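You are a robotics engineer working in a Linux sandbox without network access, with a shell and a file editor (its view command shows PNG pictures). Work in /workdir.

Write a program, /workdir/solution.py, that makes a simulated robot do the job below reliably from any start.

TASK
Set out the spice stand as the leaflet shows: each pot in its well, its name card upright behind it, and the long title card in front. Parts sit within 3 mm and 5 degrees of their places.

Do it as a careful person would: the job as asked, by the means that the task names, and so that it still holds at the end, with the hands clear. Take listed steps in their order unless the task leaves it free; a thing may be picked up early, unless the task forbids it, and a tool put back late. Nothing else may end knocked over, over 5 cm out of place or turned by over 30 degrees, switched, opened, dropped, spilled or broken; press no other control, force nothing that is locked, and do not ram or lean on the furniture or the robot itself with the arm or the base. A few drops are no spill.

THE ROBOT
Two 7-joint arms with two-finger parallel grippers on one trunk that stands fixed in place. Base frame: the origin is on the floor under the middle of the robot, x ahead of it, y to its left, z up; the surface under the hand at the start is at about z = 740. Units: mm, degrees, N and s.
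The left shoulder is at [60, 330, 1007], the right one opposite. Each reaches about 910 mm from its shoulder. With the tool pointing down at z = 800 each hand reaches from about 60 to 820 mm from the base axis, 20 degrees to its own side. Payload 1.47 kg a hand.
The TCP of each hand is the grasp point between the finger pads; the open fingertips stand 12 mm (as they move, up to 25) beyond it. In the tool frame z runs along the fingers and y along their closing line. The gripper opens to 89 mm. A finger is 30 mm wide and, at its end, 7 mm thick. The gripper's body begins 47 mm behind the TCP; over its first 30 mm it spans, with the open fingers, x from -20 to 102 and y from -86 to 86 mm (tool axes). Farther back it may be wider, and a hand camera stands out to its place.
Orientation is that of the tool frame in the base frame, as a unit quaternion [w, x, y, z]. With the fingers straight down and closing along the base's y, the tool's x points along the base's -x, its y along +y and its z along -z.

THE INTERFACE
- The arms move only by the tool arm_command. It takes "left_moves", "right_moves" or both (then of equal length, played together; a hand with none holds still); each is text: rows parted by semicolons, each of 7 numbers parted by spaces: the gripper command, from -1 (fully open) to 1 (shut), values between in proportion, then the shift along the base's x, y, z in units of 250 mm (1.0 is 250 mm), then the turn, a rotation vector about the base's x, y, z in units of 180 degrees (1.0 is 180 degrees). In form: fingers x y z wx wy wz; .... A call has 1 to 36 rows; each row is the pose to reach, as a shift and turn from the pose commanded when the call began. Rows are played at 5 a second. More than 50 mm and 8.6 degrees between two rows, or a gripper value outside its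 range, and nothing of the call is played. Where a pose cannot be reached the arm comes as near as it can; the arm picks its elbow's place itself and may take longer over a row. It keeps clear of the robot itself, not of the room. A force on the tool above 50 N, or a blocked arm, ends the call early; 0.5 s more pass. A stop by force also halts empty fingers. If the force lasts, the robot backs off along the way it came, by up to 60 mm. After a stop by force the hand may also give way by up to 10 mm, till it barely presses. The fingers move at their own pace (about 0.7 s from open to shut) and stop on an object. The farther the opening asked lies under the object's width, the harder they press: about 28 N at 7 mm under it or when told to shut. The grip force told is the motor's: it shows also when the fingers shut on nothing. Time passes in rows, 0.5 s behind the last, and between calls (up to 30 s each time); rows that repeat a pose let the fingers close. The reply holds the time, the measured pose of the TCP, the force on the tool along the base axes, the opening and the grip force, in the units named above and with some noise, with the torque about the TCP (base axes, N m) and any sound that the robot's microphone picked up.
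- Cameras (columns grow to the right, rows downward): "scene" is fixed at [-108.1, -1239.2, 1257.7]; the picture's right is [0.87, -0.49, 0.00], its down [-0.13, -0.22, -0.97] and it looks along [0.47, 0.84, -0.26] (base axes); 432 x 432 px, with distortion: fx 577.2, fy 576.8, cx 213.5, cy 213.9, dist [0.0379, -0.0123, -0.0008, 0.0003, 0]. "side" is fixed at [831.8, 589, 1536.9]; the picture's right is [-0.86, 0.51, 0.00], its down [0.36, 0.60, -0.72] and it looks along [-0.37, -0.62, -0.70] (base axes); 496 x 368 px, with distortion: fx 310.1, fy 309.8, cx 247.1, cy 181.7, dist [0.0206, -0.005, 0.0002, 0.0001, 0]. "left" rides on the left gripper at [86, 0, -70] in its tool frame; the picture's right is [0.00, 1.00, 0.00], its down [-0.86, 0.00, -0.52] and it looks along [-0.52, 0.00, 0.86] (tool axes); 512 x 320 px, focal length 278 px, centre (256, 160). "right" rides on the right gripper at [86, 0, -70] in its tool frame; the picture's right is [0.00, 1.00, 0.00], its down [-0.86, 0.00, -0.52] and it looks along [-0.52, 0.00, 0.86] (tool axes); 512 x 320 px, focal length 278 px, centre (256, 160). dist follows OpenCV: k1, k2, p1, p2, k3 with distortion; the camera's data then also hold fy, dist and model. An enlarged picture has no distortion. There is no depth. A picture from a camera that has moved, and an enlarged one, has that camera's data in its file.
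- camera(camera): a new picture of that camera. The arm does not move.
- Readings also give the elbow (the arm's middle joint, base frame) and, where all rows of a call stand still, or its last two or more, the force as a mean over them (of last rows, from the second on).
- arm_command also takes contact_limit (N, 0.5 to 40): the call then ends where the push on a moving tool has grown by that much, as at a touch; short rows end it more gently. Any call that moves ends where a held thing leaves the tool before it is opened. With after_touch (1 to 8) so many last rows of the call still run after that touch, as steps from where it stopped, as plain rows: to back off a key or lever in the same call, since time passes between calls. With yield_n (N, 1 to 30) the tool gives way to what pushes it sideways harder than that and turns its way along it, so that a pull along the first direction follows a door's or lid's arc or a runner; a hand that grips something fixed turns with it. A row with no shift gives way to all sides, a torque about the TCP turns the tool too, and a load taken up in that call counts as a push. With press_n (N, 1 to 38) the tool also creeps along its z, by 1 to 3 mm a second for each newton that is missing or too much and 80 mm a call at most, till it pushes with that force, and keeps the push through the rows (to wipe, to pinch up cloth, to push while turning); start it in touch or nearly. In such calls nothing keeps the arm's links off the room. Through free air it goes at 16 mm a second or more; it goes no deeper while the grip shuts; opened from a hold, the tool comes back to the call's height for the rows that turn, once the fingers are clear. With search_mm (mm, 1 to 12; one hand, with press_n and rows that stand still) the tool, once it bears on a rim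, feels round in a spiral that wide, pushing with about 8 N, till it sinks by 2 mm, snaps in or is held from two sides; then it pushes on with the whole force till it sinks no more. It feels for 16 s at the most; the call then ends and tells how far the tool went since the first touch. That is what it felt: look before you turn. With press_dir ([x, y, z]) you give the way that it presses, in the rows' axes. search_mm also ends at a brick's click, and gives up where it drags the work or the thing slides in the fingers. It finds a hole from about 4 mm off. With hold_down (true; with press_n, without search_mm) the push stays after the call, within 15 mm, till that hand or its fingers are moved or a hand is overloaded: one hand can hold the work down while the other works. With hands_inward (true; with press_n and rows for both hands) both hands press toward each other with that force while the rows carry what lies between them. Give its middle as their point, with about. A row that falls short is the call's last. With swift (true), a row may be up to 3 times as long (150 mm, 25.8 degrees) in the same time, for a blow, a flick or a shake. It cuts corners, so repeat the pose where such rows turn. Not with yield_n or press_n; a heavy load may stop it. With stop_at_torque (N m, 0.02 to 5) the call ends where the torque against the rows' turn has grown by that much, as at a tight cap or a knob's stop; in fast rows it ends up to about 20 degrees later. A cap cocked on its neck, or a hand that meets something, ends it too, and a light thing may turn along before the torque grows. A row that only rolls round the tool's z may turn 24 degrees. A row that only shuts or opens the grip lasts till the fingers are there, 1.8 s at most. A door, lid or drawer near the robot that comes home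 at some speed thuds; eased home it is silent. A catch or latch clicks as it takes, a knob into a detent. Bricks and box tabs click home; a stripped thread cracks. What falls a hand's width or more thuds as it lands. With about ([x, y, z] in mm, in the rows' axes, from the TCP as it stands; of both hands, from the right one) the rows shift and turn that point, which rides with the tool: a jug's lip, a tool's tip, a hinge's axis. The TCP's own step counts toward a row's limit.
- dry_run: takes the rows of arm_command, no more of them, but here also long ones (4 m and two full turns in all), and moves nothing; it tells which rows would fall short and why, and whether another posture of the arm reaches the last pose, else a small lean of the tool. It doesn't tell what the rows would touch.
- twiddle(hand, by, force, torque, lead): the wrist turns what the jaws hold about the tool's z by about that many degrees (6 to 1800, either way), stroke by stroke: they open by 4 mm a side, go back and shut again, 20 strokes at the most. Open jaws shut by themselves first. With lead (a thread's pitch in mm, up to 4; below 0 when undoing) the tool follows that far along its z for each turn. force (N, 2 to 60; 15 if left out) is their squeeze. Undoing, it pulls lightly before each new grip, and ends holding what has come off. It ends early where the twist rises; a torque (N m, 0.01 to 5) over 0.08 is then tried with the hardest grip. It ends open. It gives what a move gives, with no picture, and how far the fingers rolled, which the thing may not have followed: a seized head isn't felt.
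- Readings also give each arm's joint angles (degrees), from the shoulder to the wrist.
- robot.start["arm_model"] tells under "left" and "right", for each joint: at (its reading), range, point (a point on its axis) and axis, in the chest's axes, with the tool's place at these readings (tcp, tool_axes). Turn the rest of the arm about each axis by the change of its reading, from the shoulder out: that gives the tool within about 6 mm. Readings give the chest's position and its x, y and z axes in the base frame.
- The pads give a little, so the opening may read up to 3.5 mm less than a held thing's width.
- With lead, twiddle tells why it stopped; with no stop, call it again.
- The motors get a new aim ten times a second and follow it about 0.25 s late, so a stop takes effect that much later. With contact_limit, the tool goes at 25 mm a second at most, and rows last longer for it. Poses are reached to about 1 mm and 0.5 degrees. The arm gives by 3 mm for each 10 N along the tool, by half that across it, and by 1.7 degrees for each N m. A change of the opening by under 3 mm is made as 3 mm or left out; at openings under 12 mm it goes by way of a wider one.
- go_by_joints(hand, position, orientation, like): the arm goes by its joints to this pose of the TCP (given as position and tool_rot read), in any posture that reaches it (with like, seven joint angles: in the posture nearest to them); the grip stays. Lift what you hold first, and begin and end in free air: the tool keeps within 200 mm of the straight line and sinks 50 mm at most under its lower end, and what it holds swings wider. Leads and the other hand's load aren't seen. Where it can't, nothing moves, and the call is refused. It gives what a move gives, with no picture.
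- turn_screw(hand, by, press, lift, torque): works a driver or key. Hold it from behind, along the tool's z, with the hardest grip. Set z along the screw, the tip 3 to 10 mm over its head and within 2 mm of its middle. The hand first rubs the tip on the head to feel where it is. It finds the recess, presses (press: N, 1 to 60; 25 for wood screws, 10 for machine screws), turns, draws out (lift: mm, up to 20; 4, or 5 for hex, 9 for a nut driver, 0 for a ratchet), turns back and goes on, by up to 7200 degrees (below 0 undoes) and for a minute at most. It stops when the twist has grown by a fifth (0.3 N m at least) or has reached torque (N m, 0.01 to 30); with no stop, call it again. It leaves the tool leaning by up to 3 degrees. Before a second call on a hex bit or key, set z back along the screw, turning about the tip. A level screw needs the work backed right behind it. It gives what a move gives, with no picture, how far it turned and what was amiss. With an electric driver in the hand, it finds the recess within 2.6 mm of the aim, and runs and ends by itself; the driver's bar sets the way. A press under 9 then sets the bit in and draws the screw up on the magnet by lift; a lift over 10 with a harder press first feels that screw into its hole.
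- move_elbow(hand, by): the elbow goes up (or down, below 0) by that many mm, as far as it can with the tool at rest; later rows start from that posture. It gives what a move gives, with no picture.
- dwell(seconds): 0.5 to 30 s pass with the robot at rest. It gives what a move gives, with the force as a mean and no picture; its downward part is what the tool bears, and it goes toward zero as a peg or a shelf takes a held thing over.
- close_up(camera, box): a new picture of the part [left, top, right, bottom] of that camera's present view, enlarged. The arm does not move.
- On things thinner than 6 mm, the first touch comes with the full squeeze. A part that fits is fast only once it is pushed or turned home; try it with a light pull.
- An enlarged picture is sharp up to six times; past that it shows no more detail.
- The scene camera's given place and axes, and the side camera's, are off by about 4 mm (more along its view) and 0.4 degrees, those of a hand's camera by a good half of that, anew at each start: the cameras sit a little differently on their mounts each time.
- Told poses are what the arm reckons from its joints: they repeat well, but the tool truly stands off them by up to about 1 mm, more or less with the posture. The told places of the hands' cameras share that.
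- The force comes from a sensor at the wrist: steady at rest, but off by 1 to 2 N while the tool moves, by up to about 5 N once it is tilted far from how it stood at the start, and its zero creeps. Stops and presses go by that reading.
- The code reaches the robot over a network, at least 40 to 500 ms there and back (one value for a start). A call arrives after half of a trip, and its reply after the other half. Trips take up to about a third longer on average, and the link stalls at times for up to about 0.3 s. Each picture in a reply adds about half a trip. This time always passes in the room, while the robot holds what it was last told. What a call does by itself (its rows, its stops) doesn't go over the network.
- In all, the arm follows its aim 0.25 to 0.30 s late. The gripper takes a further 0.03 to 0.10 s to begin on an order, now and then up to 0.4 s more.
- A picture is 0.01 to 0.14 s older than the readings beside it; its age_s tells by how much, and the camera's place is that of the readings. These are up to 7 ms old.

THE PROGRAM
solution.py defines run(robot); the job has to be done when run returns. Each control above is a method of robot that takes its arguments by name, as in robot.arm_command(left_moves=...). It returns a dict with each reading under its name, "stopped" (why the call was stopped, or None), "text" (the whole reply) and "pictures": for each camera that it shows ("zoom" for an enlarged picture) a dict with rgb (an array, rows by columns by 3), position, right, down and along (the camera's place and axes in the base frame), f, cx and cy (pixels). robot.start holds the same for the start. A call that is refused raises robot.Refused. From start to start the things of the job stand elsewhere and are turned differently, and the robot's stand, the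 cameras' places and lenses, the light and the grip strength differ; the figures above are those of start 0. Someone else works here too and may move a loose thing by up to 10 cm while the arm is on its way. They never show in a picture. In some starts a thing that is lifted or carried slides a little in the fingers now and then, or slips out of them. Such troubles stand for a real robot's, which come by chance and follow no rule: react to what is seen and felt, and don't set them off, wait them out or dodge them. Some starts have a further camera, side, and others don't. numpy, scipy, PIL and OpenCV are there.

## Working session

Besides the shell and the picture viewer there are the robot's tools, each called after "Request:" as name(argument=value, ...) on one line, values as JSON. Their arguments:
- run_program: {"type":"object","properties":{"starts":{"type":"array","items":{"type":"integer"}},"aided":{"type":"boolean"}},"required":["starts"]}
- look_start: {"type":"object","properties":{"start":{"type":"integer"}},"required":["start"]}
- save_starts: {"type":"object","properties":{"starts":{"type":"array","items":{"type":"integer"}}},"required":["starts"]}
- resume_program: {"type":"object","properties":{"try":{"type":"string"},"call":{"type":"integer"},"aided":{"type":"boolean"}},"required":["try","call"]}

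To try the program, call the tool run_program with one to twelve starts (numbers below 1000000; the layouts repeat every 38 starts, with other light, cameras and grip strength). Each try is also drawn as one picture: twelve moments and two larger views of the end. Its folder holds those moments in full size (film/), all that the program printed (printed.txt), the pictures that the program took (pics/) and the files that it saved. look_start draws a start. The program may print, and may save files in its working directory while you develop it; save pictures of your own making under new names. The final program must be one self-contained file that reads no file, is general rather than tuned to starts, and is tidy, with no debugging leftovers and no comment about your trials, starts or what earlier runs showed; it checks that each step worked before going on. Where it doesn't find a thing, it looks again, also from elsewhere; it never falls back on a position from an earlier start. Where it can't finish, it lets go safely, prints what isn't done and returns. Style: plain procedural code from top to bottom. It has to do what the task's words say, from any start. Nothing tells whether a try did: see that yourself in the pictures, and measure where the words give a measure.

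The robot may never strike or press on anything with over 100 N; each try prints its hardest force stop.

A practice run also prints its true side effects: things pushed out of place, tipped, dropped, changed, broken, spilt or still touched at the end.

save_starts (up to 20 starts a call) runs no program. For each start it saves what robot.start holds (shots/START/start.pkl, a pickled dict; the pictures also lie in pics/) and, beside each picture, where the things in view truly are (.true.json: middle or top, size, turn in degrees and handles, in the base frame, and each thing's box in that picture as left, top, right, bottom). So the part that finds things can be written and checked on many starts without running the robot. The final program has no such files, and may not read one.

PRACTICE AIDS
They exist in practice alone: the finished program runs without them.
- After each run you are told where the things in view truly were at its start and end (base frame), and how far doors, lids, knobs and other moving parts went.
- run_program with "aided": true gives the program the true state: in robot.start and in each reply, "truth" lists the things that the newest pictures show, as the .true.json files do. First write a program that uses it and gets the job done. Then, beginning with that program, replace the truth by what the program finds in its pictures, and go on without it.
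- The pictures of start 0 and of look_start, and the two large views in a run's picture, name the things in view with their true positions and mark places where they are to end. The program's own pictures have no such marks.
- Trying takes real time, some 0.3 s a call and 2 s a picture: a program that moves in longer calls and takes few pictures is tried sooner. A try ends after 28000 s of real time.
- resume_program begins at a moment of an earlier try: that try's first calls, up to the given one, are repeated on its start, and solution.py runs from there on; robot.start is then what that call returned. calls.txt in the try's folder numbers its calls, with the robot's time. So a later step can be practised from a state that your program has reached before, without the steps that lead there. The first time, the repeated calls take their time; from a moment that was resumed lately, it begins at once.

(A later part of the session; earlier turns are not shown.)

```bash
cd /workdir && ls && wc -l src/*.py && cat build.sh && cat src/a_model.py
```

```text
__pycache__
build.sh
cols.pkl
core.py
dims.py
dv.py
e1.py
e10.py
e11.py
e12.py
e13.py
e14.py
e15.py
e2.py
e3.py
e4.py
e5.py
e6.py
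e7.py
e8.py
e9.py
ed.py
efit.py
exp.py
kin.py
lib0.py
lib1.py
mk6.sh
mont.py
pics
prog.py
rect.py
runs
shots
solution.py
src
src_v1
start0
t1.py
t10.py
t11.py
t12.py
t13.py
t14.py
t2.py
t3.py
t4.py
t5.py
t6.py
t7.py
t8.py
t9.py
tools_truth.py
v
x1.py
x2.py
x3.py
x4.py
x5.py
x6.py
x7.py
x8.py
  198 src/a_model.py
  212 src/b_vision.py
  207 src/c_motion.py
  184 src/d_find.py
  534 src/e_work.py
   91 src/z_dev.py
 1426 total
#!/bin/bash
cd /workdir; cat src/[a-e]_*.py > core.py
if [ "$1" = final ]; then cp core.py solution.py; else cat core.py src/z_dev.py > solution.py; fi
python3 -m py_compile solution.py && wc -l solution.py
"""Set out the spice stand as its leaflet shows.

The left hand sets the pots. The right hand sets the cards while the left
hand's camera watches them. Poses are 4 x 4 matrices in the base frame, in mm.
"""
import itertools

import cv2
import numpy as np
from numpy.linalg import inv, norm
from scipy.optimize import least_squares, linear_sum_assignment
from scipy.spatial.transform import Rotation

# ------------------------------------------------------------------ the job

# The leaflet's rows, from left to right as seen from the stand's front.
BACK_ROW = ("salt", "pepper", "sumac")
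FRONT_ROW = ("paprika", "turmeric", "oregano")
COLOURS = {"salt": (180, 175, 170), "pepper": (62, 60, 58), "sumac": (105, 65, 115),
           "paprika": (155, 62, 55), "turmeric": (175, 142, 55), "oregano": (78, 118, 68),
           "title": (55, 90, 135), "wood": (170, 125, 80)}
POTS = [spice + " pot" for spice in BACK_ROW + FRONT_ROW]
CARDS = [spice + " card" for spice in BACK_ROW + FRONT_ROW] + ["title card"]
STEPS = POTS[:3] + CARDS[:3] + POTS[3:] + CARDS[3:]

# A thing's frame: origin under its middle, x to the right, y to the back, z up.
TABLE = 740.0
BOARD = 12.0
TIERS = ((-96, -74, 19), (-74, 11, 30), (11, 96, 56))  # front, back, height
WELLS = [(x, y, z) for y, z in ((42, 56), (-43, 30)) for x in (-74, 0, 74)]
SLOTS = [(x, y + 39, z) for x, y, z in WELLS] + [(0, -87, 19)]
RACK_SLOTS = [(x, y, 24) for y in (80, 0) for x in (-72, 0, 72)] + [(0, -80, 24)]
DEPTH = 13.0  # of wells and slots
POT_RADIUS, POT_HEIGHT = 22.5, 38.0
CARD_SIZE = {name: (150, 38) if name == "title card" else (50, 66) for name in CARDS}
CARD_THICKNESS = 2.3

SHOULDER = {"left": np.array([60.0, 330.0, 1007.0]), "right": np.array([60.0, -330.0, 1007.0])}
FULLY_OPEN = 88.8

ROBOT = {}    # the robot and its last readings
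AIM = {}      # the pose that each hand was last sent to
OPENING = {}  # the opening that each hand was last asked for
MOUNT = {}    # how each hand's camera truly sits, from where it is said to
POSE = {}     # where each thing was last seen
CARRIER = {}  # what a thing rides on: the stand, the rack or a hand
LOST = {}     # where a part was last before it went missing


class Trouble(Exception):
    """A step did not go as it should."""


# ----------------------------------------------------------------- geometry

def at(x=0.0, y=0.0, z=0.0, rx=0.0, ry=0.0, rz=0.0):
    """A pose from a shift and a rotation vector in degrees."""
    pose = np.eye(4)
    pose[:3, :3] = cv2.Rodrigues(np.radians([float(rx), ry, rz]))[0]
    pose[:3, 3] = x, y, z
    return pose


def parts(pose):
    """The six numbers from which at() makes this pose."""
    return np.r_[pose[:3, 3], Rotation.from_matrix(pose[:3, :3]).as_rotvec(degrees=True)]


def heading(vector):
    return np.degrees(np.arctan2(vector[1], vector[0]))


def placed(pose, points):
    return np.asarray(points, float) @ pose[:3, :3].T + pose[:3, 3]


def placed_edges(pose, edges):
    return np.c_[placed(pose, edges[:, :3]), edges[:, 3:] @ pose[:3, :3].T]


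def line(a, b, spacing=3.0):
    """Edge samples (point, tangent) between two corners."""
    a, b = np.array(a, float), np.array(b, float)
    length = norm(b - a)
    steps = np.linspace(1.2, length - 1.2, max(3, int(length / spacing)))
    return np.c_[a + np.outer(steps / length, b - a), np.tile((b - a) / length, (len(steps), 1))]


def rectangle(x, y, z, half_x, half_y, spacing=3.0):
    corners = [(x + i * half_x, y + j * half_y, z) for i, j in ((-1, -1), (1, -1), (1, 1), (-1, 1))]
    return np.vstack([line(corners[k - 1], corners[k], spacing) for k in range(4)])


def circle(x, y, z, radius, count=40):
    c, s = np.cos(np.arange(count) * 2 * np.pi / count), np.sin(np.arange(count) * 2 * np.pi / count)
    return np.c_[x + radius * c, y + radius * s, z + 0 * c, -s, c, 0 * c]


def block(xs, ys, zs, turn=0.0):
    """A box, as its pose and half sizes, from its limits."""
    limits = np.array([xs, ys, zs], float)
    return at(rz=turn) @ at(*limits.mean(1)), np.abs(np.diff(limits)[:, 0]) / 2


def build_shapes():
    """The edges that each thing shows, and the boxes that it fills."""
    edges, boxes = {}, {}
    stand = [line((-111, 96, 56), (111, 96, 56), 4)]
    for front, back, z in TIERS:
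        stand += [line((-111, front, z), (111, front, z), 4)]
        stand += [line((x, front, z), (x, back, z)) for x in (-111, 111)]
    for x, y, z in WELLS:
        stand += [circle(x, y, z, 25.5), circle(x, y, z - 2, 23.5)]
    stand += [rectangle(*slot, CARD_SIZE[name][0] / 2 + 1.3, 3.2) for slot, name in zip(SLOTS, CARDS)]
    edges["stand"] = np.vstack(stand)
    boxes["stand"] = [block((-111, 111), (front, back), (0, z)) for front, back, z in TIERS]

    rack = [rectangle(0, y, 24, 108, 9) for y in (-80, 0, 80)] + [rectangle(0, 0, BOARD, 110, 120, 6)]
    rack += [rectangle(*slot, CARD_SIZE[name][0] / 2 + 1.3, 3) for slot, name in zip(RACK_SLOTS, CARDS)]
    edges["rack"] = np.vstack(rack)
    boxes["rack"] = [block((-110, 110), (-120, 120), (0, BOARD))]
    boxes["rack"] += [block((-108, 108), (y - 9, y + 9), (BOARD, 24)) for y in (-80, 0, 80)]

    edges["pot board"] = rectangle(0, 0, BOARD, 85, 120)
    boxes["pot board"] = [block((-85, 85), (-120, 120), (0, BOARD))]

    for name in POTS:
        edges[name] = np.vstack([circle(0, 0, POT_HEIGHT - 1, POT_RADIUS), circle(0, 0, POT_HEIGHT, 19.5),
                                 circle(0, 0, 1.7, POT_RADIUS)])
        boxes[name] = [block((-21.5, 21.5), (-5.8, 5.8), (0, POT_HEIGHT), turn) for turn in range(0, 180, 30)]
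    for name, (length, height) in CARD_SIZE.items():
        faces = [rectangle(0, height / 2, z * CARD_THICKNESS / 2, length / 2, height / 2, 2) for z in (-1, 1)]
        edges[name] = placed_edges(at(rx=90), np.vstack(faces))
        boxes[name] = [block((-length / 2, length / 2), (-CARD_THICKNESS / 2, CARD_THICKNESS / 2), (0, height))]
    return edges, boxes


EDGES, BOXES = build_shapes()
SEAT = {name: at(x, y, z - DEPTH) for name, (x, y, z) in zip(POTS + CARDS, WELLS + SLOTS)}
DOWN = at(ry=180)
MIDDLE = at(z=POT_HEIGHT / 2)  # of a pot
TABLE_TOP = block((0, 1200), (-900, 900), (0, TABLE))


def fingertip(width):
    """How far the fingertips stand beyond the TCP at this opening."""
    return np.interp(width, (30, 45, 62, 75, FULLY_OPEN), (24.4, 23.3, 21, 17.5, 12))


def hand_boxes(width):
    """The fingers, the gripper's body, the wrist and the camera, in the tool frame."""
    tip, gap = fingertip(width), width / 2
    boxes = []
    for side in (-1, 1):
        boxes += [block((-15, 15), (side * gap, side * (gap + 7)), (tip - 42, tip)),
                  block((-15, 15), (side * gap, side * (gap + 13)), (tip - 42, tip - 9)),
                  block((-15, 15), (side * gap, side * (gap + 20)), (-47, tip - 42)),
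                  block((-12, 12), (side * gap, side * (55 + 0.7 * gap)), (-77, tip - 58))]
    return boxes + [block((-20, 20), (-55, 55), (-77, -47)), block((-42, 42), (-55, 55), (-290, -77)),
                    block((42, 102), (-24, 24), (-110, -47))]


def things(*leave_out):
    """The boxes of all known things, in the base frame."""
    return [(POSE[name] @ pose, half) for name in BOXES if name in POSE and name not in leave_out
            for pose, half in BOXES[name]]


def in_boxes(points, boxes):
    """The points in each box's own frame, and the boxes' half sizes."""
    poses, halves = (np.array(column) for column in zip(*boxes))
    return (np.atleast_2d(points) - poses[:, None, :3, 3]) @ poses[:, :3, :3], halves[:, None]


def hidden(points, eye, boxes, margin):
    """Which points have a box between them and the eye."""
    start, half = in_boxes(points, boxes)
    ray = in_boxes(eye, boxes)[0] - start + 1e-9
    a, b = (-half - margin - start) / ray, (half + margin - start) / ray
    enter, leave = np.minimum(a, b).max(2).clip(0), np.maximum(a, b).min(2)
    return ((enter < leave) & (leave < 1)).any(0)


def skin(boxes, spacing=9.0):
    """Points along the edges of the boxes."""
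    points = []
    for pose, half in boxes:
        axes = [np.linspace(-h, h, min(12, 2 + int(2 * h / spacing))) for h in half]
        grid = np.array(list(itertools.product(*axes)))
        points.append(placed(pose, grid[(np.abs(grid) > half - 1e-6).sum(1) >= 2]))
    return np.vstack(points)


def clearance(points, boxes):
    """The least distance from the points to the boxes; negative inside one."""
    local, half = in_boxes(points, boxes)
    outside = np.abs(local) - half
    return (norm(outside.clip(0), axis=2) + outside.max(2).clip(None, 0)).min()
```

```bash
cd /workdir && cat src/b_vision.py
```

```text
# ------------------------------------------------------------------- vision

FLAT = (9, 9, 0, 0, 0, 5)  # spreads for a thing that stands on the table
UPRIGHT = (9, 9, 0, 0, 0, 0)  # the same for a round one
TUMBLED = (12, 12, 12, 15, 15, 0)  # for a round one that may lie in any way
OVERTURNED = at(z=POT_HEIGHT, rx=180)
SURE = 0.62  # the least agreement at which a thing counts as seen


def make_view(picture, hand, hands):
    """A picture with its camera's pose; hands are the boxes that may block it."""
    u, _, v = np.linalg.svd(np.array([picture["right"], picture["down"], picture["along"]]).T)
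    pose = at(*picture["position"])
    pose[:3, :3] = u @ v
    image = cv2.GaussianBlur(np.log(np.asarray(picture["rgb"], np.float32) + 25), (0, 0), 0.8)
    return {"hand": hand, "pose": pose, "image": image, "hands": hands, "f": picture["f"],
            "centre": np.array([picture["cx"], picture["cy"]]), "size": np.array(image.shape[1::-1])}


def camera_pose(view):
    return view["pose"] @ MOUNT[view["hand"]]


def pixels(view, camera, points):
    local = (points - camera[:3, 3]) @ camera[:3, :3]
    return local[..., :2] / local[..., 2:].clip(1) * view["f"] + view["centre"]


def sample(view, spots):
    spots = (spots - 0.5).clip(-9, 9999).astype(np.float32)
    return cv2.remap(view["image"], spots[..., 0], spots[..., 1], cv2.INTER_LINEAR,
                     borderMode=cv2.BORDER_REPLICATE)


def in_sight(view, name, pose, points):
    """Which of a thing's points (in its own frame) the view shows."""
    camera = camera_pose(view)
    points, eye = placed(pose, points), camera[:3, 3]
    spots = pixels(view, camera, points)
    seen = (spots > 4).all(1) & (spots < view["size"] - 4).all(1)
    toward = (eye - points) / norm(eye - points, axis=1)[:, None]
    own = [(pose @ box, half) for box, half in BOXES[name]]
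    seen &= ~hidden(points + toward * (4.5 if name == "stand" else 0.3), eye, own, -0.05)
    return seen & ~hidden(points + toward * 3, eye, things(name) + view["hands"], 0.8)


def outline(view, name, pose):
    """The thing's edges that the view shows; for a pot, with the two flanks of its wall."""
    edges = EDGES[name]
    if name in POTS:
        eye = placed(inv(pose), camera_pose(view)[:3, 3])
        span = np.degrees(np.arccos(POT_RADIUS / max(POT_RADIUS, norm(eye[:2]))))
        flank = line((POT_RADIUS, 0, 2), (POT_RADIUS, 0, POT_HEIGHT - 1), 4 / max(0.01, norm(eye[:2]) / norm(eye)))
        edges = np.vstack([edges] + [placed_edges(at(rz=heading(eye) + turn), flank) for turn in (-span, span)])
    return edges[in_sight(view, name, pose, edges[:, :3])]


def projected(view, camera, pose, edges):
    """Where edge samples fall in the picture, and their normals there."""
    edges = placed_edges(pose, edges)
    spots = pixels(view, camera, edges[:, :3])
    along = pixels(view, camera, edges[:, :3] + 0.1 * edges[:, 3:]) - spots
    return spots, along[:, ::-1] * (1, -1) / (norm(along, axis=1)[:, None] + 1e-9)


def nearest_edges(view, spots, normals, radius):
    """The offset along each normal to a near, clear edge, and that edge's strength."""
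    steps = np.arange(-radius - 1.5, radius + 1.51, 0.5)
    across = spots[:, None] + steps[:, None] * normals[:, None]
    along = normals[:, None, ::-1] * (1, -1)
    profile = sum(sample(view, across + k * along) for k in (-1.5, 0, 1.5)) / 3
    slope = norm(profile[:, 2:] - profile[:, :-2], axis=2)
    before, here, after, steps = slope[:, :-2], slope[:, 1:-1], slope[:, 2:], steps[2:-2]
    merit = (here >= before) * (here > after) * here.clip(0, 0.15) * np.exp(-(steps / radius) ** 2)
    best = np.arange(len(spots)), merit.argmax(1)
    bend = np.minimum(before - 2 * here + after, -1e-9)[best]
    offset = steps[best[1]] + (0.25 * (before - after)[best] / bend).clip(-0.5, 0.5)
    return offset, here[best] * (merit[best] > 0)


def agreement(view, camera, pose, edges):
    """How well the picture bears out these edges: near 0 by chance, at most 1."""
    spots, normals = projected(view, camera, pose, edges)
    steps = 0.7 * np.stack([normals, normals[:, ::-1] * (1, -1)], 1)
    change = ((sample(view, spots[:, None] + steps) - sample(view, spots[:, None] - steps)) ** 2).sum(2)
    return float(np.mean((change[:, 0] - change[:, 1]) / (change.sum(1) + 0.04 ** 2)))


def fit(view, name, guess, spreads, play=2.5):
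    """The thing's pose fitted to the picture's edges, and its agreement.

    spreads tell how far the guess may be off along and about its own axes.
    """
    camera, free = camera_pose(view), np.flatnonzero(spreads)
    prior, values = np.array(spreads, float)[free] ** -2, np.zeros(6)
    for stage, share in enumerate((1, 0.8, 0.6, 0.4, 0.25, 0, 0)):
        pose = guess @ at(*values)
        if stage in (0, 3):
            edges = outline(view, name, pose)
        if len(edges) < 20:
            return guess, 0.0
        radius = max(2.0, share * play * view["f"] / norm(pose[:3, 3] - camera[:3, 3]))
        spots, normals = projected(view, camera, pose, edges)
        offsets, strengths = nearest_edges(view, spots, normals, radius)
        weights = (strengths / 0.1).clip(0, 1) * (strengths > 0.015)
        nudged = [pixels(view, camera, placed(guess @ at(*(values + 1e-3 * unit)), edges[:, :3]))
                  for unit in np.eye(6)[free]]
        slopes, step = ((np.array(nudged) - spots) * normals).sum(2) / 1e-3, np.zeros(len(free))
        for _ in range(6):
            weighted = slopes * weights / (1 + ((step @ slopes - offsets) / (radius / 4)) ** 2)
            step = np.linalg.solve(weighted @ slopes.T + np.diag(prior), weighted @ offsets - prior * values[free])
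        values[free] += step
    return guess @ at(*values), agreement(view, camera, guess @ at(*values), edges)


def sweep(view, pose, edges, reach, turns, count=1, cell=1.5):
    """The best matches of the edges when slid in the pose's x-y plane and turned about its z."""
    size = cv2.getOptimalDFTSize(int(2 * (reach + norm(edges[:, :2], axis=1).max()) / cell) + 8)
    x, y = np.meshgrid(*[(np.arange(size) - size // 2) * cell] * 2)
    levels, fields = np.round(edges[:, 2], 1), {}
    for z in np.unique(levels):
        spots = pixels(view, camera_pose(view), placed(pose, np.stack([x, y, z + 0 * x], -1)))
        plan = cv2.GaussianBlur(sample(view, spots), (0, 0), 0.7)
        down, across = np.gradient(plan, axis=(0, 1))
        field = ((across + 1j * down) ** 2).sum(2)
        inside = (spots > 3).all(2) & (spots < view["size"] - 3).all(2)
        fields[z] = np.fft.fft2((inside * field / (np.abs(field) + 0.025 ** 2)).astype(np.complex64))
    best, best_turn = np.full(x.shape, -np.inf), np.zeros(x.shape)
    for turn in turns:
        turned, total = placed_edges(at(rz=turn), edges), 0
        cells = np.round(turned[:, :2] / cell).astype(int)
        for z, field in fields.items():
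            stamp, on = np.zeros(x.shape, np.complex64), levels == z
            np.add.at(stamp, (cells[on, 1], cells[on, 0]), -(turned[on, 3] + 1j * turned[on, 4]) ** 2)
            total = total + field * np.fft.fft2(stamp).conj()
        score = np.fft.ifft2(total).real
        best_turn[score > best] = turn
        best = np.maximum(best, score)
    best[np.hypot(x, y) > reach] = -np.inf
    found = []
    for _ in range(count):
        peak = np.unravel_index(best.argmax(), best.shape)
        found.append(pose @ at(x[peak], y[peak], rz=best_turn[peak]))
        best[np.hypot(x - x[peak], y - y[peak]) < min(12, reach / 4)] = -np.inf
    return found


def best_fit(view, name, guesses, spreads, play=2.5):
    return max((fit(view, name, guess, spreads, play) for guess in guesses), key=lambda result: result[1])


def colour_misfit(view, name, pose):
    """How far the colour of a pot or card at this pose is from each spice's; None if unseen."""
    if name in POTS:
        points = np.vstack([circle(0, 0, POT_HEIGHT, 20.7), circle(0, 0, 28, POT_RADIUS)])[:, :3]
    else:
        points = np.vstack([EDGES[name][:, :3] * (k, 1, k) + (0, 0, (1 - k) * 0.6 * CARD_SIZE[name][1])
                            for k in (0.88, 0.7)])
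    points = points[in_sight(view, name, pose, points)]
    if len(points) < 10:
        return None
    seen = np.median(sample(view, pixels(view, camera_pose(view), placed(pose, points))[None])[0], axis=0)
    differences = {spice: seen - np.log(np.add(rgb, 25)) for spice, rgb in COLOURS.items()}
    return {spice: norm(d - 0.8 * d.mean()) for spice, d in differences.items()}


def has_colour(view, name, pose):
    misfit = colour_misfit(view, name, pose)
    return misfit is not None and misfit[name.split()[0]] < min(misfit.values()) + 0.12


def blobs(view, name, around, reach, count):
    """Points, level with a given one, before what has a pot's size and this one's colour."""
    camera = camera_pose(view)
    x, y = (grid.ravel() for grid in np.meshgrid(*[np.arange(-reach, reach + 1, 4)] * 2))
    centres = around + np.c_[x, y, 0 * x]
    across = np.cross(centres - camera[:3, 3], camera[:3, 0])
    axes = np.stack([across, np.cross(centres - camera[:3, 3], across)], 1)
    spokes = circle(0, 0, 0, 1, 16)[:, :2] @ (axes / norm(axes, axis=2, keepdims=True))
    spots = [pixels(view, camera, centres[:, None] + radius * spokes) for radius in (7, 13, *range(16, 35, 3))]
    rings = np.array([sample(view, ring) for ring in spots])
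    bounded = (norm(np.diff(rings[2:], axis=0), axis=3).max(0) / 0.2).clip(0, 1).mean(1)
    difference = rings[:2] - np.log(np.add(COLOURS[name.split()[0]], 25))
    misfit = norm(difference - 0.8 * difference.mean(3, keepdims=True), axis=3).clip(0.1, 0.5).mean((0, 2))
    score = np.where(((spots[1] > 0) & (spots[1] < view["size"])).all((1, 2)), bounded - 3 * misfit, -9)
    for _ in range(count):
        best = centres[score.argmax()]
        score[norm(centres - best, axis=1) < 30] = -9
        yield best


def fit_tumbled(view, name, centre):
    """A pot in any attitude about this point, and its agreement. Its shut end is the plain one."""
    eye, guesses = camera_pose(view)[:3, 3], []
    x, y, z = eye - centre
    facing = at(*eye, rz=heading((x, y))) @ at(ry=heading((z, np.hypot(x, y))))
    for distance, tilt in itertools.product(norm(eye - centre) + np.arange(-44, 45, 22), range(6, 180, 12)):
        plane, attitude = facing @ at(z=-distance), at(ry=tilt) @ inv(MIDDLE)
        edges = placed_edges(attitude, outline(view, name, plane @ attitude))
        edges[:, :2] *= distance / (distance - edges[:, 2:3])
        edges[:, 2::3] = 0
        guesses += [pose @ attitude for pose in sweep(view, plane, edges, 26, range(0, 360, 10), 1, 2)] if len(edges) else []
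    pose, _ = best_fit(view, name, guesses or [at(*centre)], TUMBLED)
    if placed(inv(pose), eye)[2] < POT_HEIGHT / 2:
        pose = pose @ OVERTURNED
    end = np.vstack([circle(0, 0, POT_HEIGHT, radius) for radius in (4, 10, 14, 17)])[:, :3]
    shades = sample(view, pixels(view, camera_pose(view), placed(pose, end))[None])[0].mean(1)
    mottle = np.median(np.abs(shades - end @ np.linalg.lstsq(end, shades, rcond=None)[0]))
    ray, pose = placed(pose, (0, 0, POT_HEIGHT)) - eye, pose @ OVERTURNED if mottle < 0.03 else pose
    return best_fit(view, name, [at(*share * ray) @ pose for share in (0, -0.06, -0.12, 0.06, 0.12)], TUMBLED)
```

```bash
cd /workdir && cat src/c_motion.py
```

```text
# ------------------------------------------------------------------- motion

def other(hand):
    return "left" if hand == "right" else "right"


def tool(hand):
    """The measured pose of a hand's TCP."""
    w, x, y, z = ROBOT["readings"][hand + "_tool_rot"]
    pose = at(*ROBOT["readings"][hand + "_position"])
    pose[:3, :3] = Rotation.from_quat([x, y, z, w]).as_matrix()
    return pose


def width(hand):
    return ROBOT["readings"][hand + "_width"]


def solid(hand):
    return [(tool(hand) @ pose, half) for pose, half in hand_boxes(width(hand))]


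def load(hand):
    return [name for name, carrier in CARRIER.items() if carrier == hand]


def holds(hand, name):
    """Whether the fingers stand as far apart as the part is thick."""
    return 35 < width(hand) < 48 if name in POTS else abs(width(hand) - CARD_THICKNESS) < 1.3


def lose(name):
    CARRIER.pop(name, None)
    LOST[name] = POSE.pop(name)


def carry_along(carrier, old, new):
    for name in load(carrier):
        POSE[name] = new @ inv(old) @ POSE[name]


def from_shoulder(hand, pose):
    """From the shoulder to the wrist, in the base frame and in the tool's."""
    span = pose[:3, 3] - 247 * pose[:3, 2] - SHOULDER[hand]
    return span, span @ pose[:3, :3]


def slack(hand, pose):
    """How far the arm is from full stretch."""
    x, y, z = from_shoulder(hand, pose)[1]
    return 648.8 - np.hypot(z, np.hypot(x, y) - 76)


def roll(hand, pose):
    """The last joint's angle; it cannot pass 0 = 360, where the camera faces the shoulder."""
    return heading(from_shoulder(hand, pose)[1] * (-1, -1, 1)) % 360


def bend(hand, pose):
    """About how far the tool is bent off the forearm, with the elbow up."""
    x, y, z = span = from_shoulder(hand, pose)[0]
    droop = np.degrees(np.arccos(np.clip((norm(span) ** 2 + 34400) / (702 * norm(span)), -1, 1)))
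    forearm = at(rz=heading((x, y))) @ at(ry=droop - heading((np.hypot(x, y), z)))
    return np.degrees(np.arccos(np.clip(forearm[:3, 0] @ pose[:3, 2], -1, 1)))


def strain(hand, pose):
    """A cost for poses that are hard on the arm, or that bring its camera near what stands behind the work."""
    spare, turn = slack(hand, pose), 180 - abs(roll(hand, pose) - 180)
    cost = max(0, 32 - spare) ** 2 / 12 + 20 * max(0, 4 - spare) + max(0, 35 - turn) ** 2 / 10
    cost += max(0, 50 - bend(hand, pose)) ** 2 / 10
    return cost + 30 * max(0, pose[0, 0] - 0.3) * (pose[0, 3] > 520)


def eased(hand, pose):
    """The pose, leaned outward as far as is needed to reach it with ease."""
    x, y, _ = pose[:3, 3] - SHOULDER[hand]
    for lean in range(30):
        leaned = at(*pose[:3, 3], *np.array([y, -x, 0]) * lean / np.hypot(x, y)) @ at(*-pose[:3, 3]) @ pose
        if slack(hand, leaned) >= 14:
            break
    return leaned


def path(hand, start, goal, step):
    """Poses along the straight way to the goal, turning the way that the last joint allows."""
    axis = np.cross(start[:3, 2], goal[:3, 2])
    swing = axis / (norm(axis) + 1e-12) * np.degrees(np.arctan2(norm(axis), start[:3, 2] @ goal[:3, 2]))
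    twist = heading((inv(at(0, 0, 0, *swing) @ start) @ goal)[:, 0])
    first = roll(hand, start)
    measured = 180 + ROBOT["readings"][hand + "_joint angles"][6] * (1 if hand == "left" else -1)
    if abs(measured - first) > 330:
        first += 360 * np.sign(measured - first)
    wanted = first - roll(hand, goal) + heading(from_shoulder(hand, start)[0]) - heading(from_shoulder(hand, goal)[0])
    twist += 360 * round((wanted - twist) / 360)
    shift = goal[:3, 3] - start[:3, 3]
    count = int(np.ceil(max(1, norm(shift) / step, (abs(twist) + norm(swing)) / min(8, step / 3))))
    return [at(*(start[:3, 3] + k * shift), *k * swing) @ at(*-start[:3, 3]) @ start @ at(rz=k * twist)
            for k in np.arange(1, count + 1) / count]


def move(hand, *goals, opening=None, step=35, still=1, limit=None):
    """Go straight from goal to goal. With a force limit, returns whether the hand touched."""
    OPENING[hand] = OPENING[hand] if opening is None else opening
    poses, fingers = [], np.clip(1 - 2 * OPENING[hand] / FULLY_OPEN, -1, 1)
    for start, goal in zip((AIM[hand],) + goals, goals):
        poses += poses[-1:] + path(hand, start, goal, step)
    poses += (poses[-1:] or [AIM[hand]]) * still
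    while poses:
        now, poses, before = poses[:30], poses[30:], tool(hand)
        rows = [np.r_[fingers, (pose - AIM[hand])[:3, 3] / 250, parts(pose @ inv(AIM[hand]))[3:] / 180] for pose in now]
        arguments = {hand + "_moves": ";".join(" ".join("%.6f" % value for value in row) for row in rows)}
        if limit:
            arguments["contact_limit"] = limit
        ROBOT["readings"] = ROBOT["robot"].arm_command(**arguments)
        carry_along(hand, before, tool(hand))
        stopped, miss = ROBOT["readings"]["stopped"], parts(inv(now[-1]) @ tool(hand))
        for name in load(hand):
            if not holds(hand, name):
                AIM[hand] = tool(hand)
                lose(name)
                raise Trouble("the %s slipped out of the fingers" % name)
        AIM[hand] = now[-1]
        if stopped or (not limit and (norm(miss[:3]) > 1.8 or norm(miss[3:]) > 1.2)):
            AIM[hand] = tool(hand)
        elif still > 1 and not poses and not limit:  # keeps the tally of aims from drifting off
            AIM[hand] = now[-1] @ at(*0.2 * miss)
        if stopped and limit:
            return True
        if stopped or norm(miss[:3]) > (18 if limit else 8) or norm(miss[3:]) > 4:
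            AIM[hand] = tool(hand)
            raise Trouble("the %s arm was stopped: %s" % (hand, stopped or "it fell short"))
    return False


def set_fingers(hand, opening):
    move(hand, opening=opening, still=3)


def raised(pose, by):
    return at(z=by) @ pose


def travel(hand, goal, opening=None, still=3):
    """Go to the goal, over everything that stands between, and no higher than that."""
    if abs(ROBOT["readings"][hand + "_joint angles"][0]) > 100:
        park(hand)
    start, widest = AIM[hand], max(width(hand), opening or 0)
    points = skin(hand_boxes(widest) + [(inv(tool(hand)) @ POSE[name] @ pose, half)
                                        for name in load(hand) for pose, half in BOXES[name]])
    obstacles = things(*load(hand)) + [TABLE_TOP]
    if norm(parts(inv(start) @ goal)) < 1.5 and opening in (None, OPENING[hand]):
        return
    for height in np.arange(min(start[2, 3], goal[2, 3]), 1200, 4):
        first, last = (eased(hand, raised(pose, max(0, height - pose[2, 3]))) for pose in (start, goal))
        if all(clearance(placed(pose, points), obstacles) > 9 for pose in [first] + path(hand, first, last, 15)):
            break
    if first[2, 3] > start[2, 3] + 1:
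        move(hand, first, step=20, still=0)
    move(hand, last, opening=opening, step=25 if load(hand) else 40, still=still if last[2, 3] < goal[2, 3] + 1 else 0)
    if not np.allclose(last, goal, atol=0.01):
        move(hand, goal, step=15, still=still)


def park(hand):
    """Put a hand out of the way, with its arm's joints unwound."""
    side = 1 if hand == "left" else -1
    goal = at(560, 480 * side, 1020, rz=75 * side) @ DOWN
    natural = np.array([-17, 12, 0, 88, 0, 80, (roll(hand, goal) - 180) * side])
    if norm((AIM[hand] - goal)[:3, 3]) < 5:
        return
    if AIM[hand][2, 3] < 950:
        move(hand, eased(hand, raised(AIM[hand], 955 - AIM[hand][2, 3])), step=20, still=0)
    x, y, z, w = Rotation.from_matrix(goal[:3, :3]).as_quat().tolist()
    before = tool(hand)
    try:
        ROBOT["readings"] = ROBOT["robot"].go_by_joints(hand=hand, position=goal[:3, 3].tolist(),
                                                        orientation=[w, x, y, z], like=natural.tolist())
    except ROBOT["robot"].Refused:
        return move(hand, goal)
    carry_along(hand, before, tool(hand))
    AIM[hand] = goal if norm((tool(hand) - goal)[:3, 3]) < 5 else tool(hand)


def viewpoint(hand, target, bearing, slant, distance):
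    """A hand's pose, in easy reach, whose camera has the target in view above the fingertips."""
    pose = at(*target, rz=bearing) @ at(ry=-slant) @ at(z=distance, ry=21) @ DOWN @ at(-86, 0, 70)
    x, y, _ = target - SHOULDER[hand]
    for lean in range(0, 50, 2):
        leaned = at(*target, *np.array([y, -x, 0]) * lean / np.hypot(x, y)) @ at(*-target) @ pose
        if slack(hand, leaned) > 30:
            break
    return leaned


def take_view(hand, point=None, span=None):
    """A new picture of a hand's camera; with a point, enlarged to span mm around it."""
    blockers = solid("left") + solid("right")
    if point is None:
        return make_view(ROBOT["robot"].camera(camera=hand)["pictures"][hand], hand, blockers)
    local = placed(inv(tool(hand) @ at(86, 0, -70) @ at(ry=-31.2) @ at(rz=90)), point)
    size = np.array([8, 5]) * int(np.clip(span * 278 / local[2] / 8, 12, 64))
    corner = (local[:2] / local[2] * 278 + (256, 160) - size / 2).clip(0, (512, 320) - size).astype(int)
    reply = ROBOT["robot"].close_up(camera=hand, box=[*corner.tolist(), *(corner + size).tolist()])
    return make_view(reply["pictures"]["zoom"], hand, blockers)
```

```bash
cd /workdir && cat src/d_find.py
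```

```text
# ----------------------------------------------------------- finding things

def note(name, pose):
    """Record where a thing is, with all that rides on it."""
    carry_along(name, POSE.get(name, pose), pose)
    POSE[name] = pose


def overviews(hand, around, shifts=((0, 0), (0, 130), (0, -130), (-130, 0), (60, 0))):
    """Views of the table, first at a spot and then about it, each with the place that it shows."""
    for dx, dy in shifts:
        spot = at(around[0] + dx, around[1] + dy, TABLE)
        bearings = np.arange(0, 70, 5) * (1 if hand == "left" else -1)
        poses = [viewpoint(hand, spot[:3, 3], bearing, 33, 400) for bearing in bearings]
        travel(hand, next((pose for pose in poses if strain(hand, pose) < 3), poses[-1]),
               None if load(hand) else FULLY_OPEN)
        yield take_view(hand), spot


def follow(view, name, reach=10, least=SURE):
    """Find the stand or a board again near where it was; returns whether it is there."""
    guesses = [POSE[name]] + sweep(view, POSE[name], EDGES[name], reach, (-2, 0, 2))
    pose, quality = best_fit(view, name, guesses, FLAT)
    if quality > least:
        note(name, pose)
    return quality > least


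def find_stand(hand, around):
    for view, spot in overviews(hand, around):
        pose, quality = best_fit(view, "stand", sweep(view, spot, EDGES["stand"], 220, range(0, 360, 2), 3, 2), FLAT)
        if quality > 0.75 or (quality > SURE and load("stand")):
            if "stand" not in POSE or norm((pose - POSE["stand"])[:2, 3]) > 15:
                ROBOT["home"] = pose
            note("stand", pose)
            return view
    raise Trouble("the stand was not found")


def calibrate(hand, around):
    """Find the stand, and from three sides of it how the hand's camera sits on its mount."""
    side = 1 if hand == "left" else -1
    for _ in range(3):
        views = [find_stand(hand, around)]
        stand = POSE["stand"]
        for bearing in (80 * side, -95 * side):
            travel(hand, viewpoint(hand, placed(stand, (0, 0, 35)), bearing, 21, 240))
            views.append(take_view(hand))
        seen = [best_fit(view, "stand", sweep(view, stand, EDGES["stand"], 16, (-1, 0, 1), 2), (9, 9, 5, 1, 1, 3))
                for view in views]

        def misfit(values):
            truly = inv(stand @ at(values[6], values[7], rz=values[8]))
            each = [parts(truly @ view["pose"] @ at(*values[:6]) @ inv(camera_pose(view)) @ pose)
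                    for view, (pose, _) in zip(views, seen)]
            return np.r_[(each / np.repeat((0.4, 0.1), 3)).ravel(), values[:6] / np.repeat((2.5, 0.22), 3)]

        result = least_squares(misfit, np.zeros(9))
        if min(quality for _, quality in seen) > SURE and np.abs(result.fun).max() < 6:
            MOUNT[hand] = at(*result.x[:6])
            note("stand", stand @ at(result.x[6], result.x[7], rz=result.x[8]))
            return
    raise Trouble("the views of the stand do not agree")


def floor_under(pose):
    """The height at which a pot would stand at this place."""
    if "pot board" not in POSE:
        return TABLE + BOARD
    boards = [(POSE[name] @ BOXES[name][0][0], BOXES[name][0][1]) for name in ("pot board", "rack") if name in POSE]
    return TABLE + BOARD * (clearance(np.r_[pose[:2, 3], TABLE + 1], boards) < 8)


def spot_pots(view, spot, names, reach):
    """Look for these pots standing on a board or on the table; returns the poses found."""
    rim, found, poses = EDGES[POTS[0]][EDGES[POTS[0]][:, 2] > 30], [], []
    known = {name: POSE.pop(name) for name in names if name in POSE}
    for height in (TABLE + BOARD, TABLE):
        for guess in sweep(view, at(spot[0, 3], spot[1, 3], height), rim, reach, [0], 14):
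            if floor_under(guess) == height and clearance(placed(guess, (0, 0, 16)), things()) > 15:
                found.append(fit(view, names[0], guess, UPRIGHT))
    for pose, quality in sorted(found, key=lambda result: -result[1]):
        if quality > SURE and all(norm(pose[:2, 3] - kept[:2, 3]) > 40 for kept in poses):
            poses.append(pose)
    misfits = [colour_misfit(view, names[0], pose) for pose in poses]
    POSE.update(known)
    costs = np.array([[misfit[name.split()[0]] - min(misfit.values()) if misfit else 1 for misfit in misfits]
                      for name in names])
    return {names[i]: poses[j] for i, j in zip(*linear_sum_assignment(costs)) if costs[i, j] < 0.12}


def find_pots(around):
    """Find the pots' board and all pots that are not yet in the stand; returns those not found."""
    missing = [name for name in POTS if name not in CARRIER]
    for view, spot in overviews("left", around):
        if "pot board" not in POSE or not follow(view, "pot board", least=0.4):
            last = POSE.pop("pot board", None)
            found = spot_pots(view, spot, missing, 260)
            POSE.update(found)
            middle = at(*np.mean([pose[:2, 3] for pose in found.values()], axis=0), TABLE) if found else spot
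            guesses = sweep(view, middle, EDGES["pot board"], 110, np.arange(0, 180, 1.5), 3, 2)
            pose, quality = best_fit(view, "pot board", guesses, FLAT)
            if quality > 0.4 or last is not None:
                POSE["pot board"] = pose if quality > 0.4 else last
        found = spot_pots(view, spot, missing, 260)
        POSE.update(found)
        missing = [name for name in missing if name not in found]
        if not missing:
            break
    return missing


def find_cards(around):
    """Find the rack, and which card stands in which of its slots."""
    for view, spot in overviews("right", around):
        waiting = [name for name in CARDS if CARRIER.get(name, "rack") == "rack"]
        slots = [at(x, y, BOARD) for x, y, _ in RACK_SLOTS]
        tops = [placed_edges(slot, EDGES[name][EDGES[name][:, 2] > CARD_SIZE[name][1] - 0.1])
                for slot, name in zip(slots, CARDS)]
        guess, = sweep(view, spot, np.vstack([EDGES["rack"]] + tops), 220, range(0, 360, 2), 1, 2)
        note("rack", guess)
        for name in waiting:
            if name not in POSE:
                POSE[name], CARRIER[name] = guess @ slots[CARDS.index(name)], "rack"
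        if not follow(view, "rack"):
            continue
        for name in waiting:
            del POSE[name]
        costs = np.ones((len(waiting), len(slots)))
        for j, (slot, shape) in enumerate(zip(slots, CARDS)):
            misfit = colour_misfit(view, shape, POSE["rack"] @ slot)
            for i, name in enumerate(waiting):
                if misfit and CARD_SIZE[name] == CARD_SIZE[shape]:
                    costs[i, j] = 0 if name == "title card" else misfit[name.split()[0]] - min(misfit.values())
        pairs = list(zip(*linear_sum_assignment(costs)))
        POSE.update({waiting[i]: POSE["rack"] @ slots[j] for i, j in pairs})
        if all(costs[pair] < 0.12 for pair in pairs):
            return
    raise Trouble("the cards were not all found in their rack")


def examine(name, pose):
    """Look closely at what may be a fallen pot, till two views agree; returns its pose, or None."""
    rays, seen = [], []
    for _ in range(5):
        centre, options = (pose @ MIDDLE)[:3, 3], []
        for bearing, slant in itertools.product(range(-150, 151, 15), (20, 38)):
            goal = viewpoint("left", centre, bearing, slant, 240)
            eye = placed(goal, (86, 0, -70))
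            ray = (eye - centre) / norm(eye - centre)
            cost = strain("left", goal) + 40 * abs(abs(ray @ pose[:3, 2]) - 0.7) + 20 * sum(ray @ r > 0.95 for r in rays)
            cost += 40 * hidden(centre + 25 * ray, eye, things(), 12)[0] + norm((goal - AIM["left"])[:3, 3]) / 40
            options.append((cost, goal, ray))
        _, goal, ray = min(options, key=lambda option: option[0])
        travel("left", goal, FULLY_OPEN)
        rays.append(ray)
        view = take_view("left", centre, 190)
        fitted, quality = fit_tumbled(view, name, next(blobs(view, name, centre, 36, 1)))
        room = clearance((fitted @ MIDDLE)[:3, 3], things() + [(raised(TABLE_TOP[0], 14), TABLE_TOP[1])])
        if quality > SURE and room > 0 and has_colour(view, name, fitted):
            pose = fitted
            if any(norm((pose - last)[:3, 3]) < 7 and pose[:3, 2] @ last[:3, 2] > 0.97 for last in seen):
                return pose
            seen.append(pose)
        elif len(rays) >= 3 and not seen:
            break
    return None


def find_fallen(name):
    """Find a pot wherever it has come to rest, and in whatever attitude."""
    x, y = LOST[name][:2, 3]
    shifts = [(0, 0), (0, 120), (0, -120)] + [(near - x, side) for near in (420, 700) for side in (0, 260, -260)]
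    for view, spot in overviews("left", (x, y), shifts):
        found = [fit_tumbled(view, name, centre) for centre in blobs(view, name, placed(spot, (0, 0, 48)), 300, 3)]
        for pose, quality in found:
            centre = (pose @ MIDDLE)[:3, 3]
            if quality > 0.45 and -10 < centre[2] - TABLE < 130 and has_colour(view, name, pose):
                pose = examine(name, pose)
                if pose is not None:
                    return pose
    raise Trouble("the %s was not found" % name)
```

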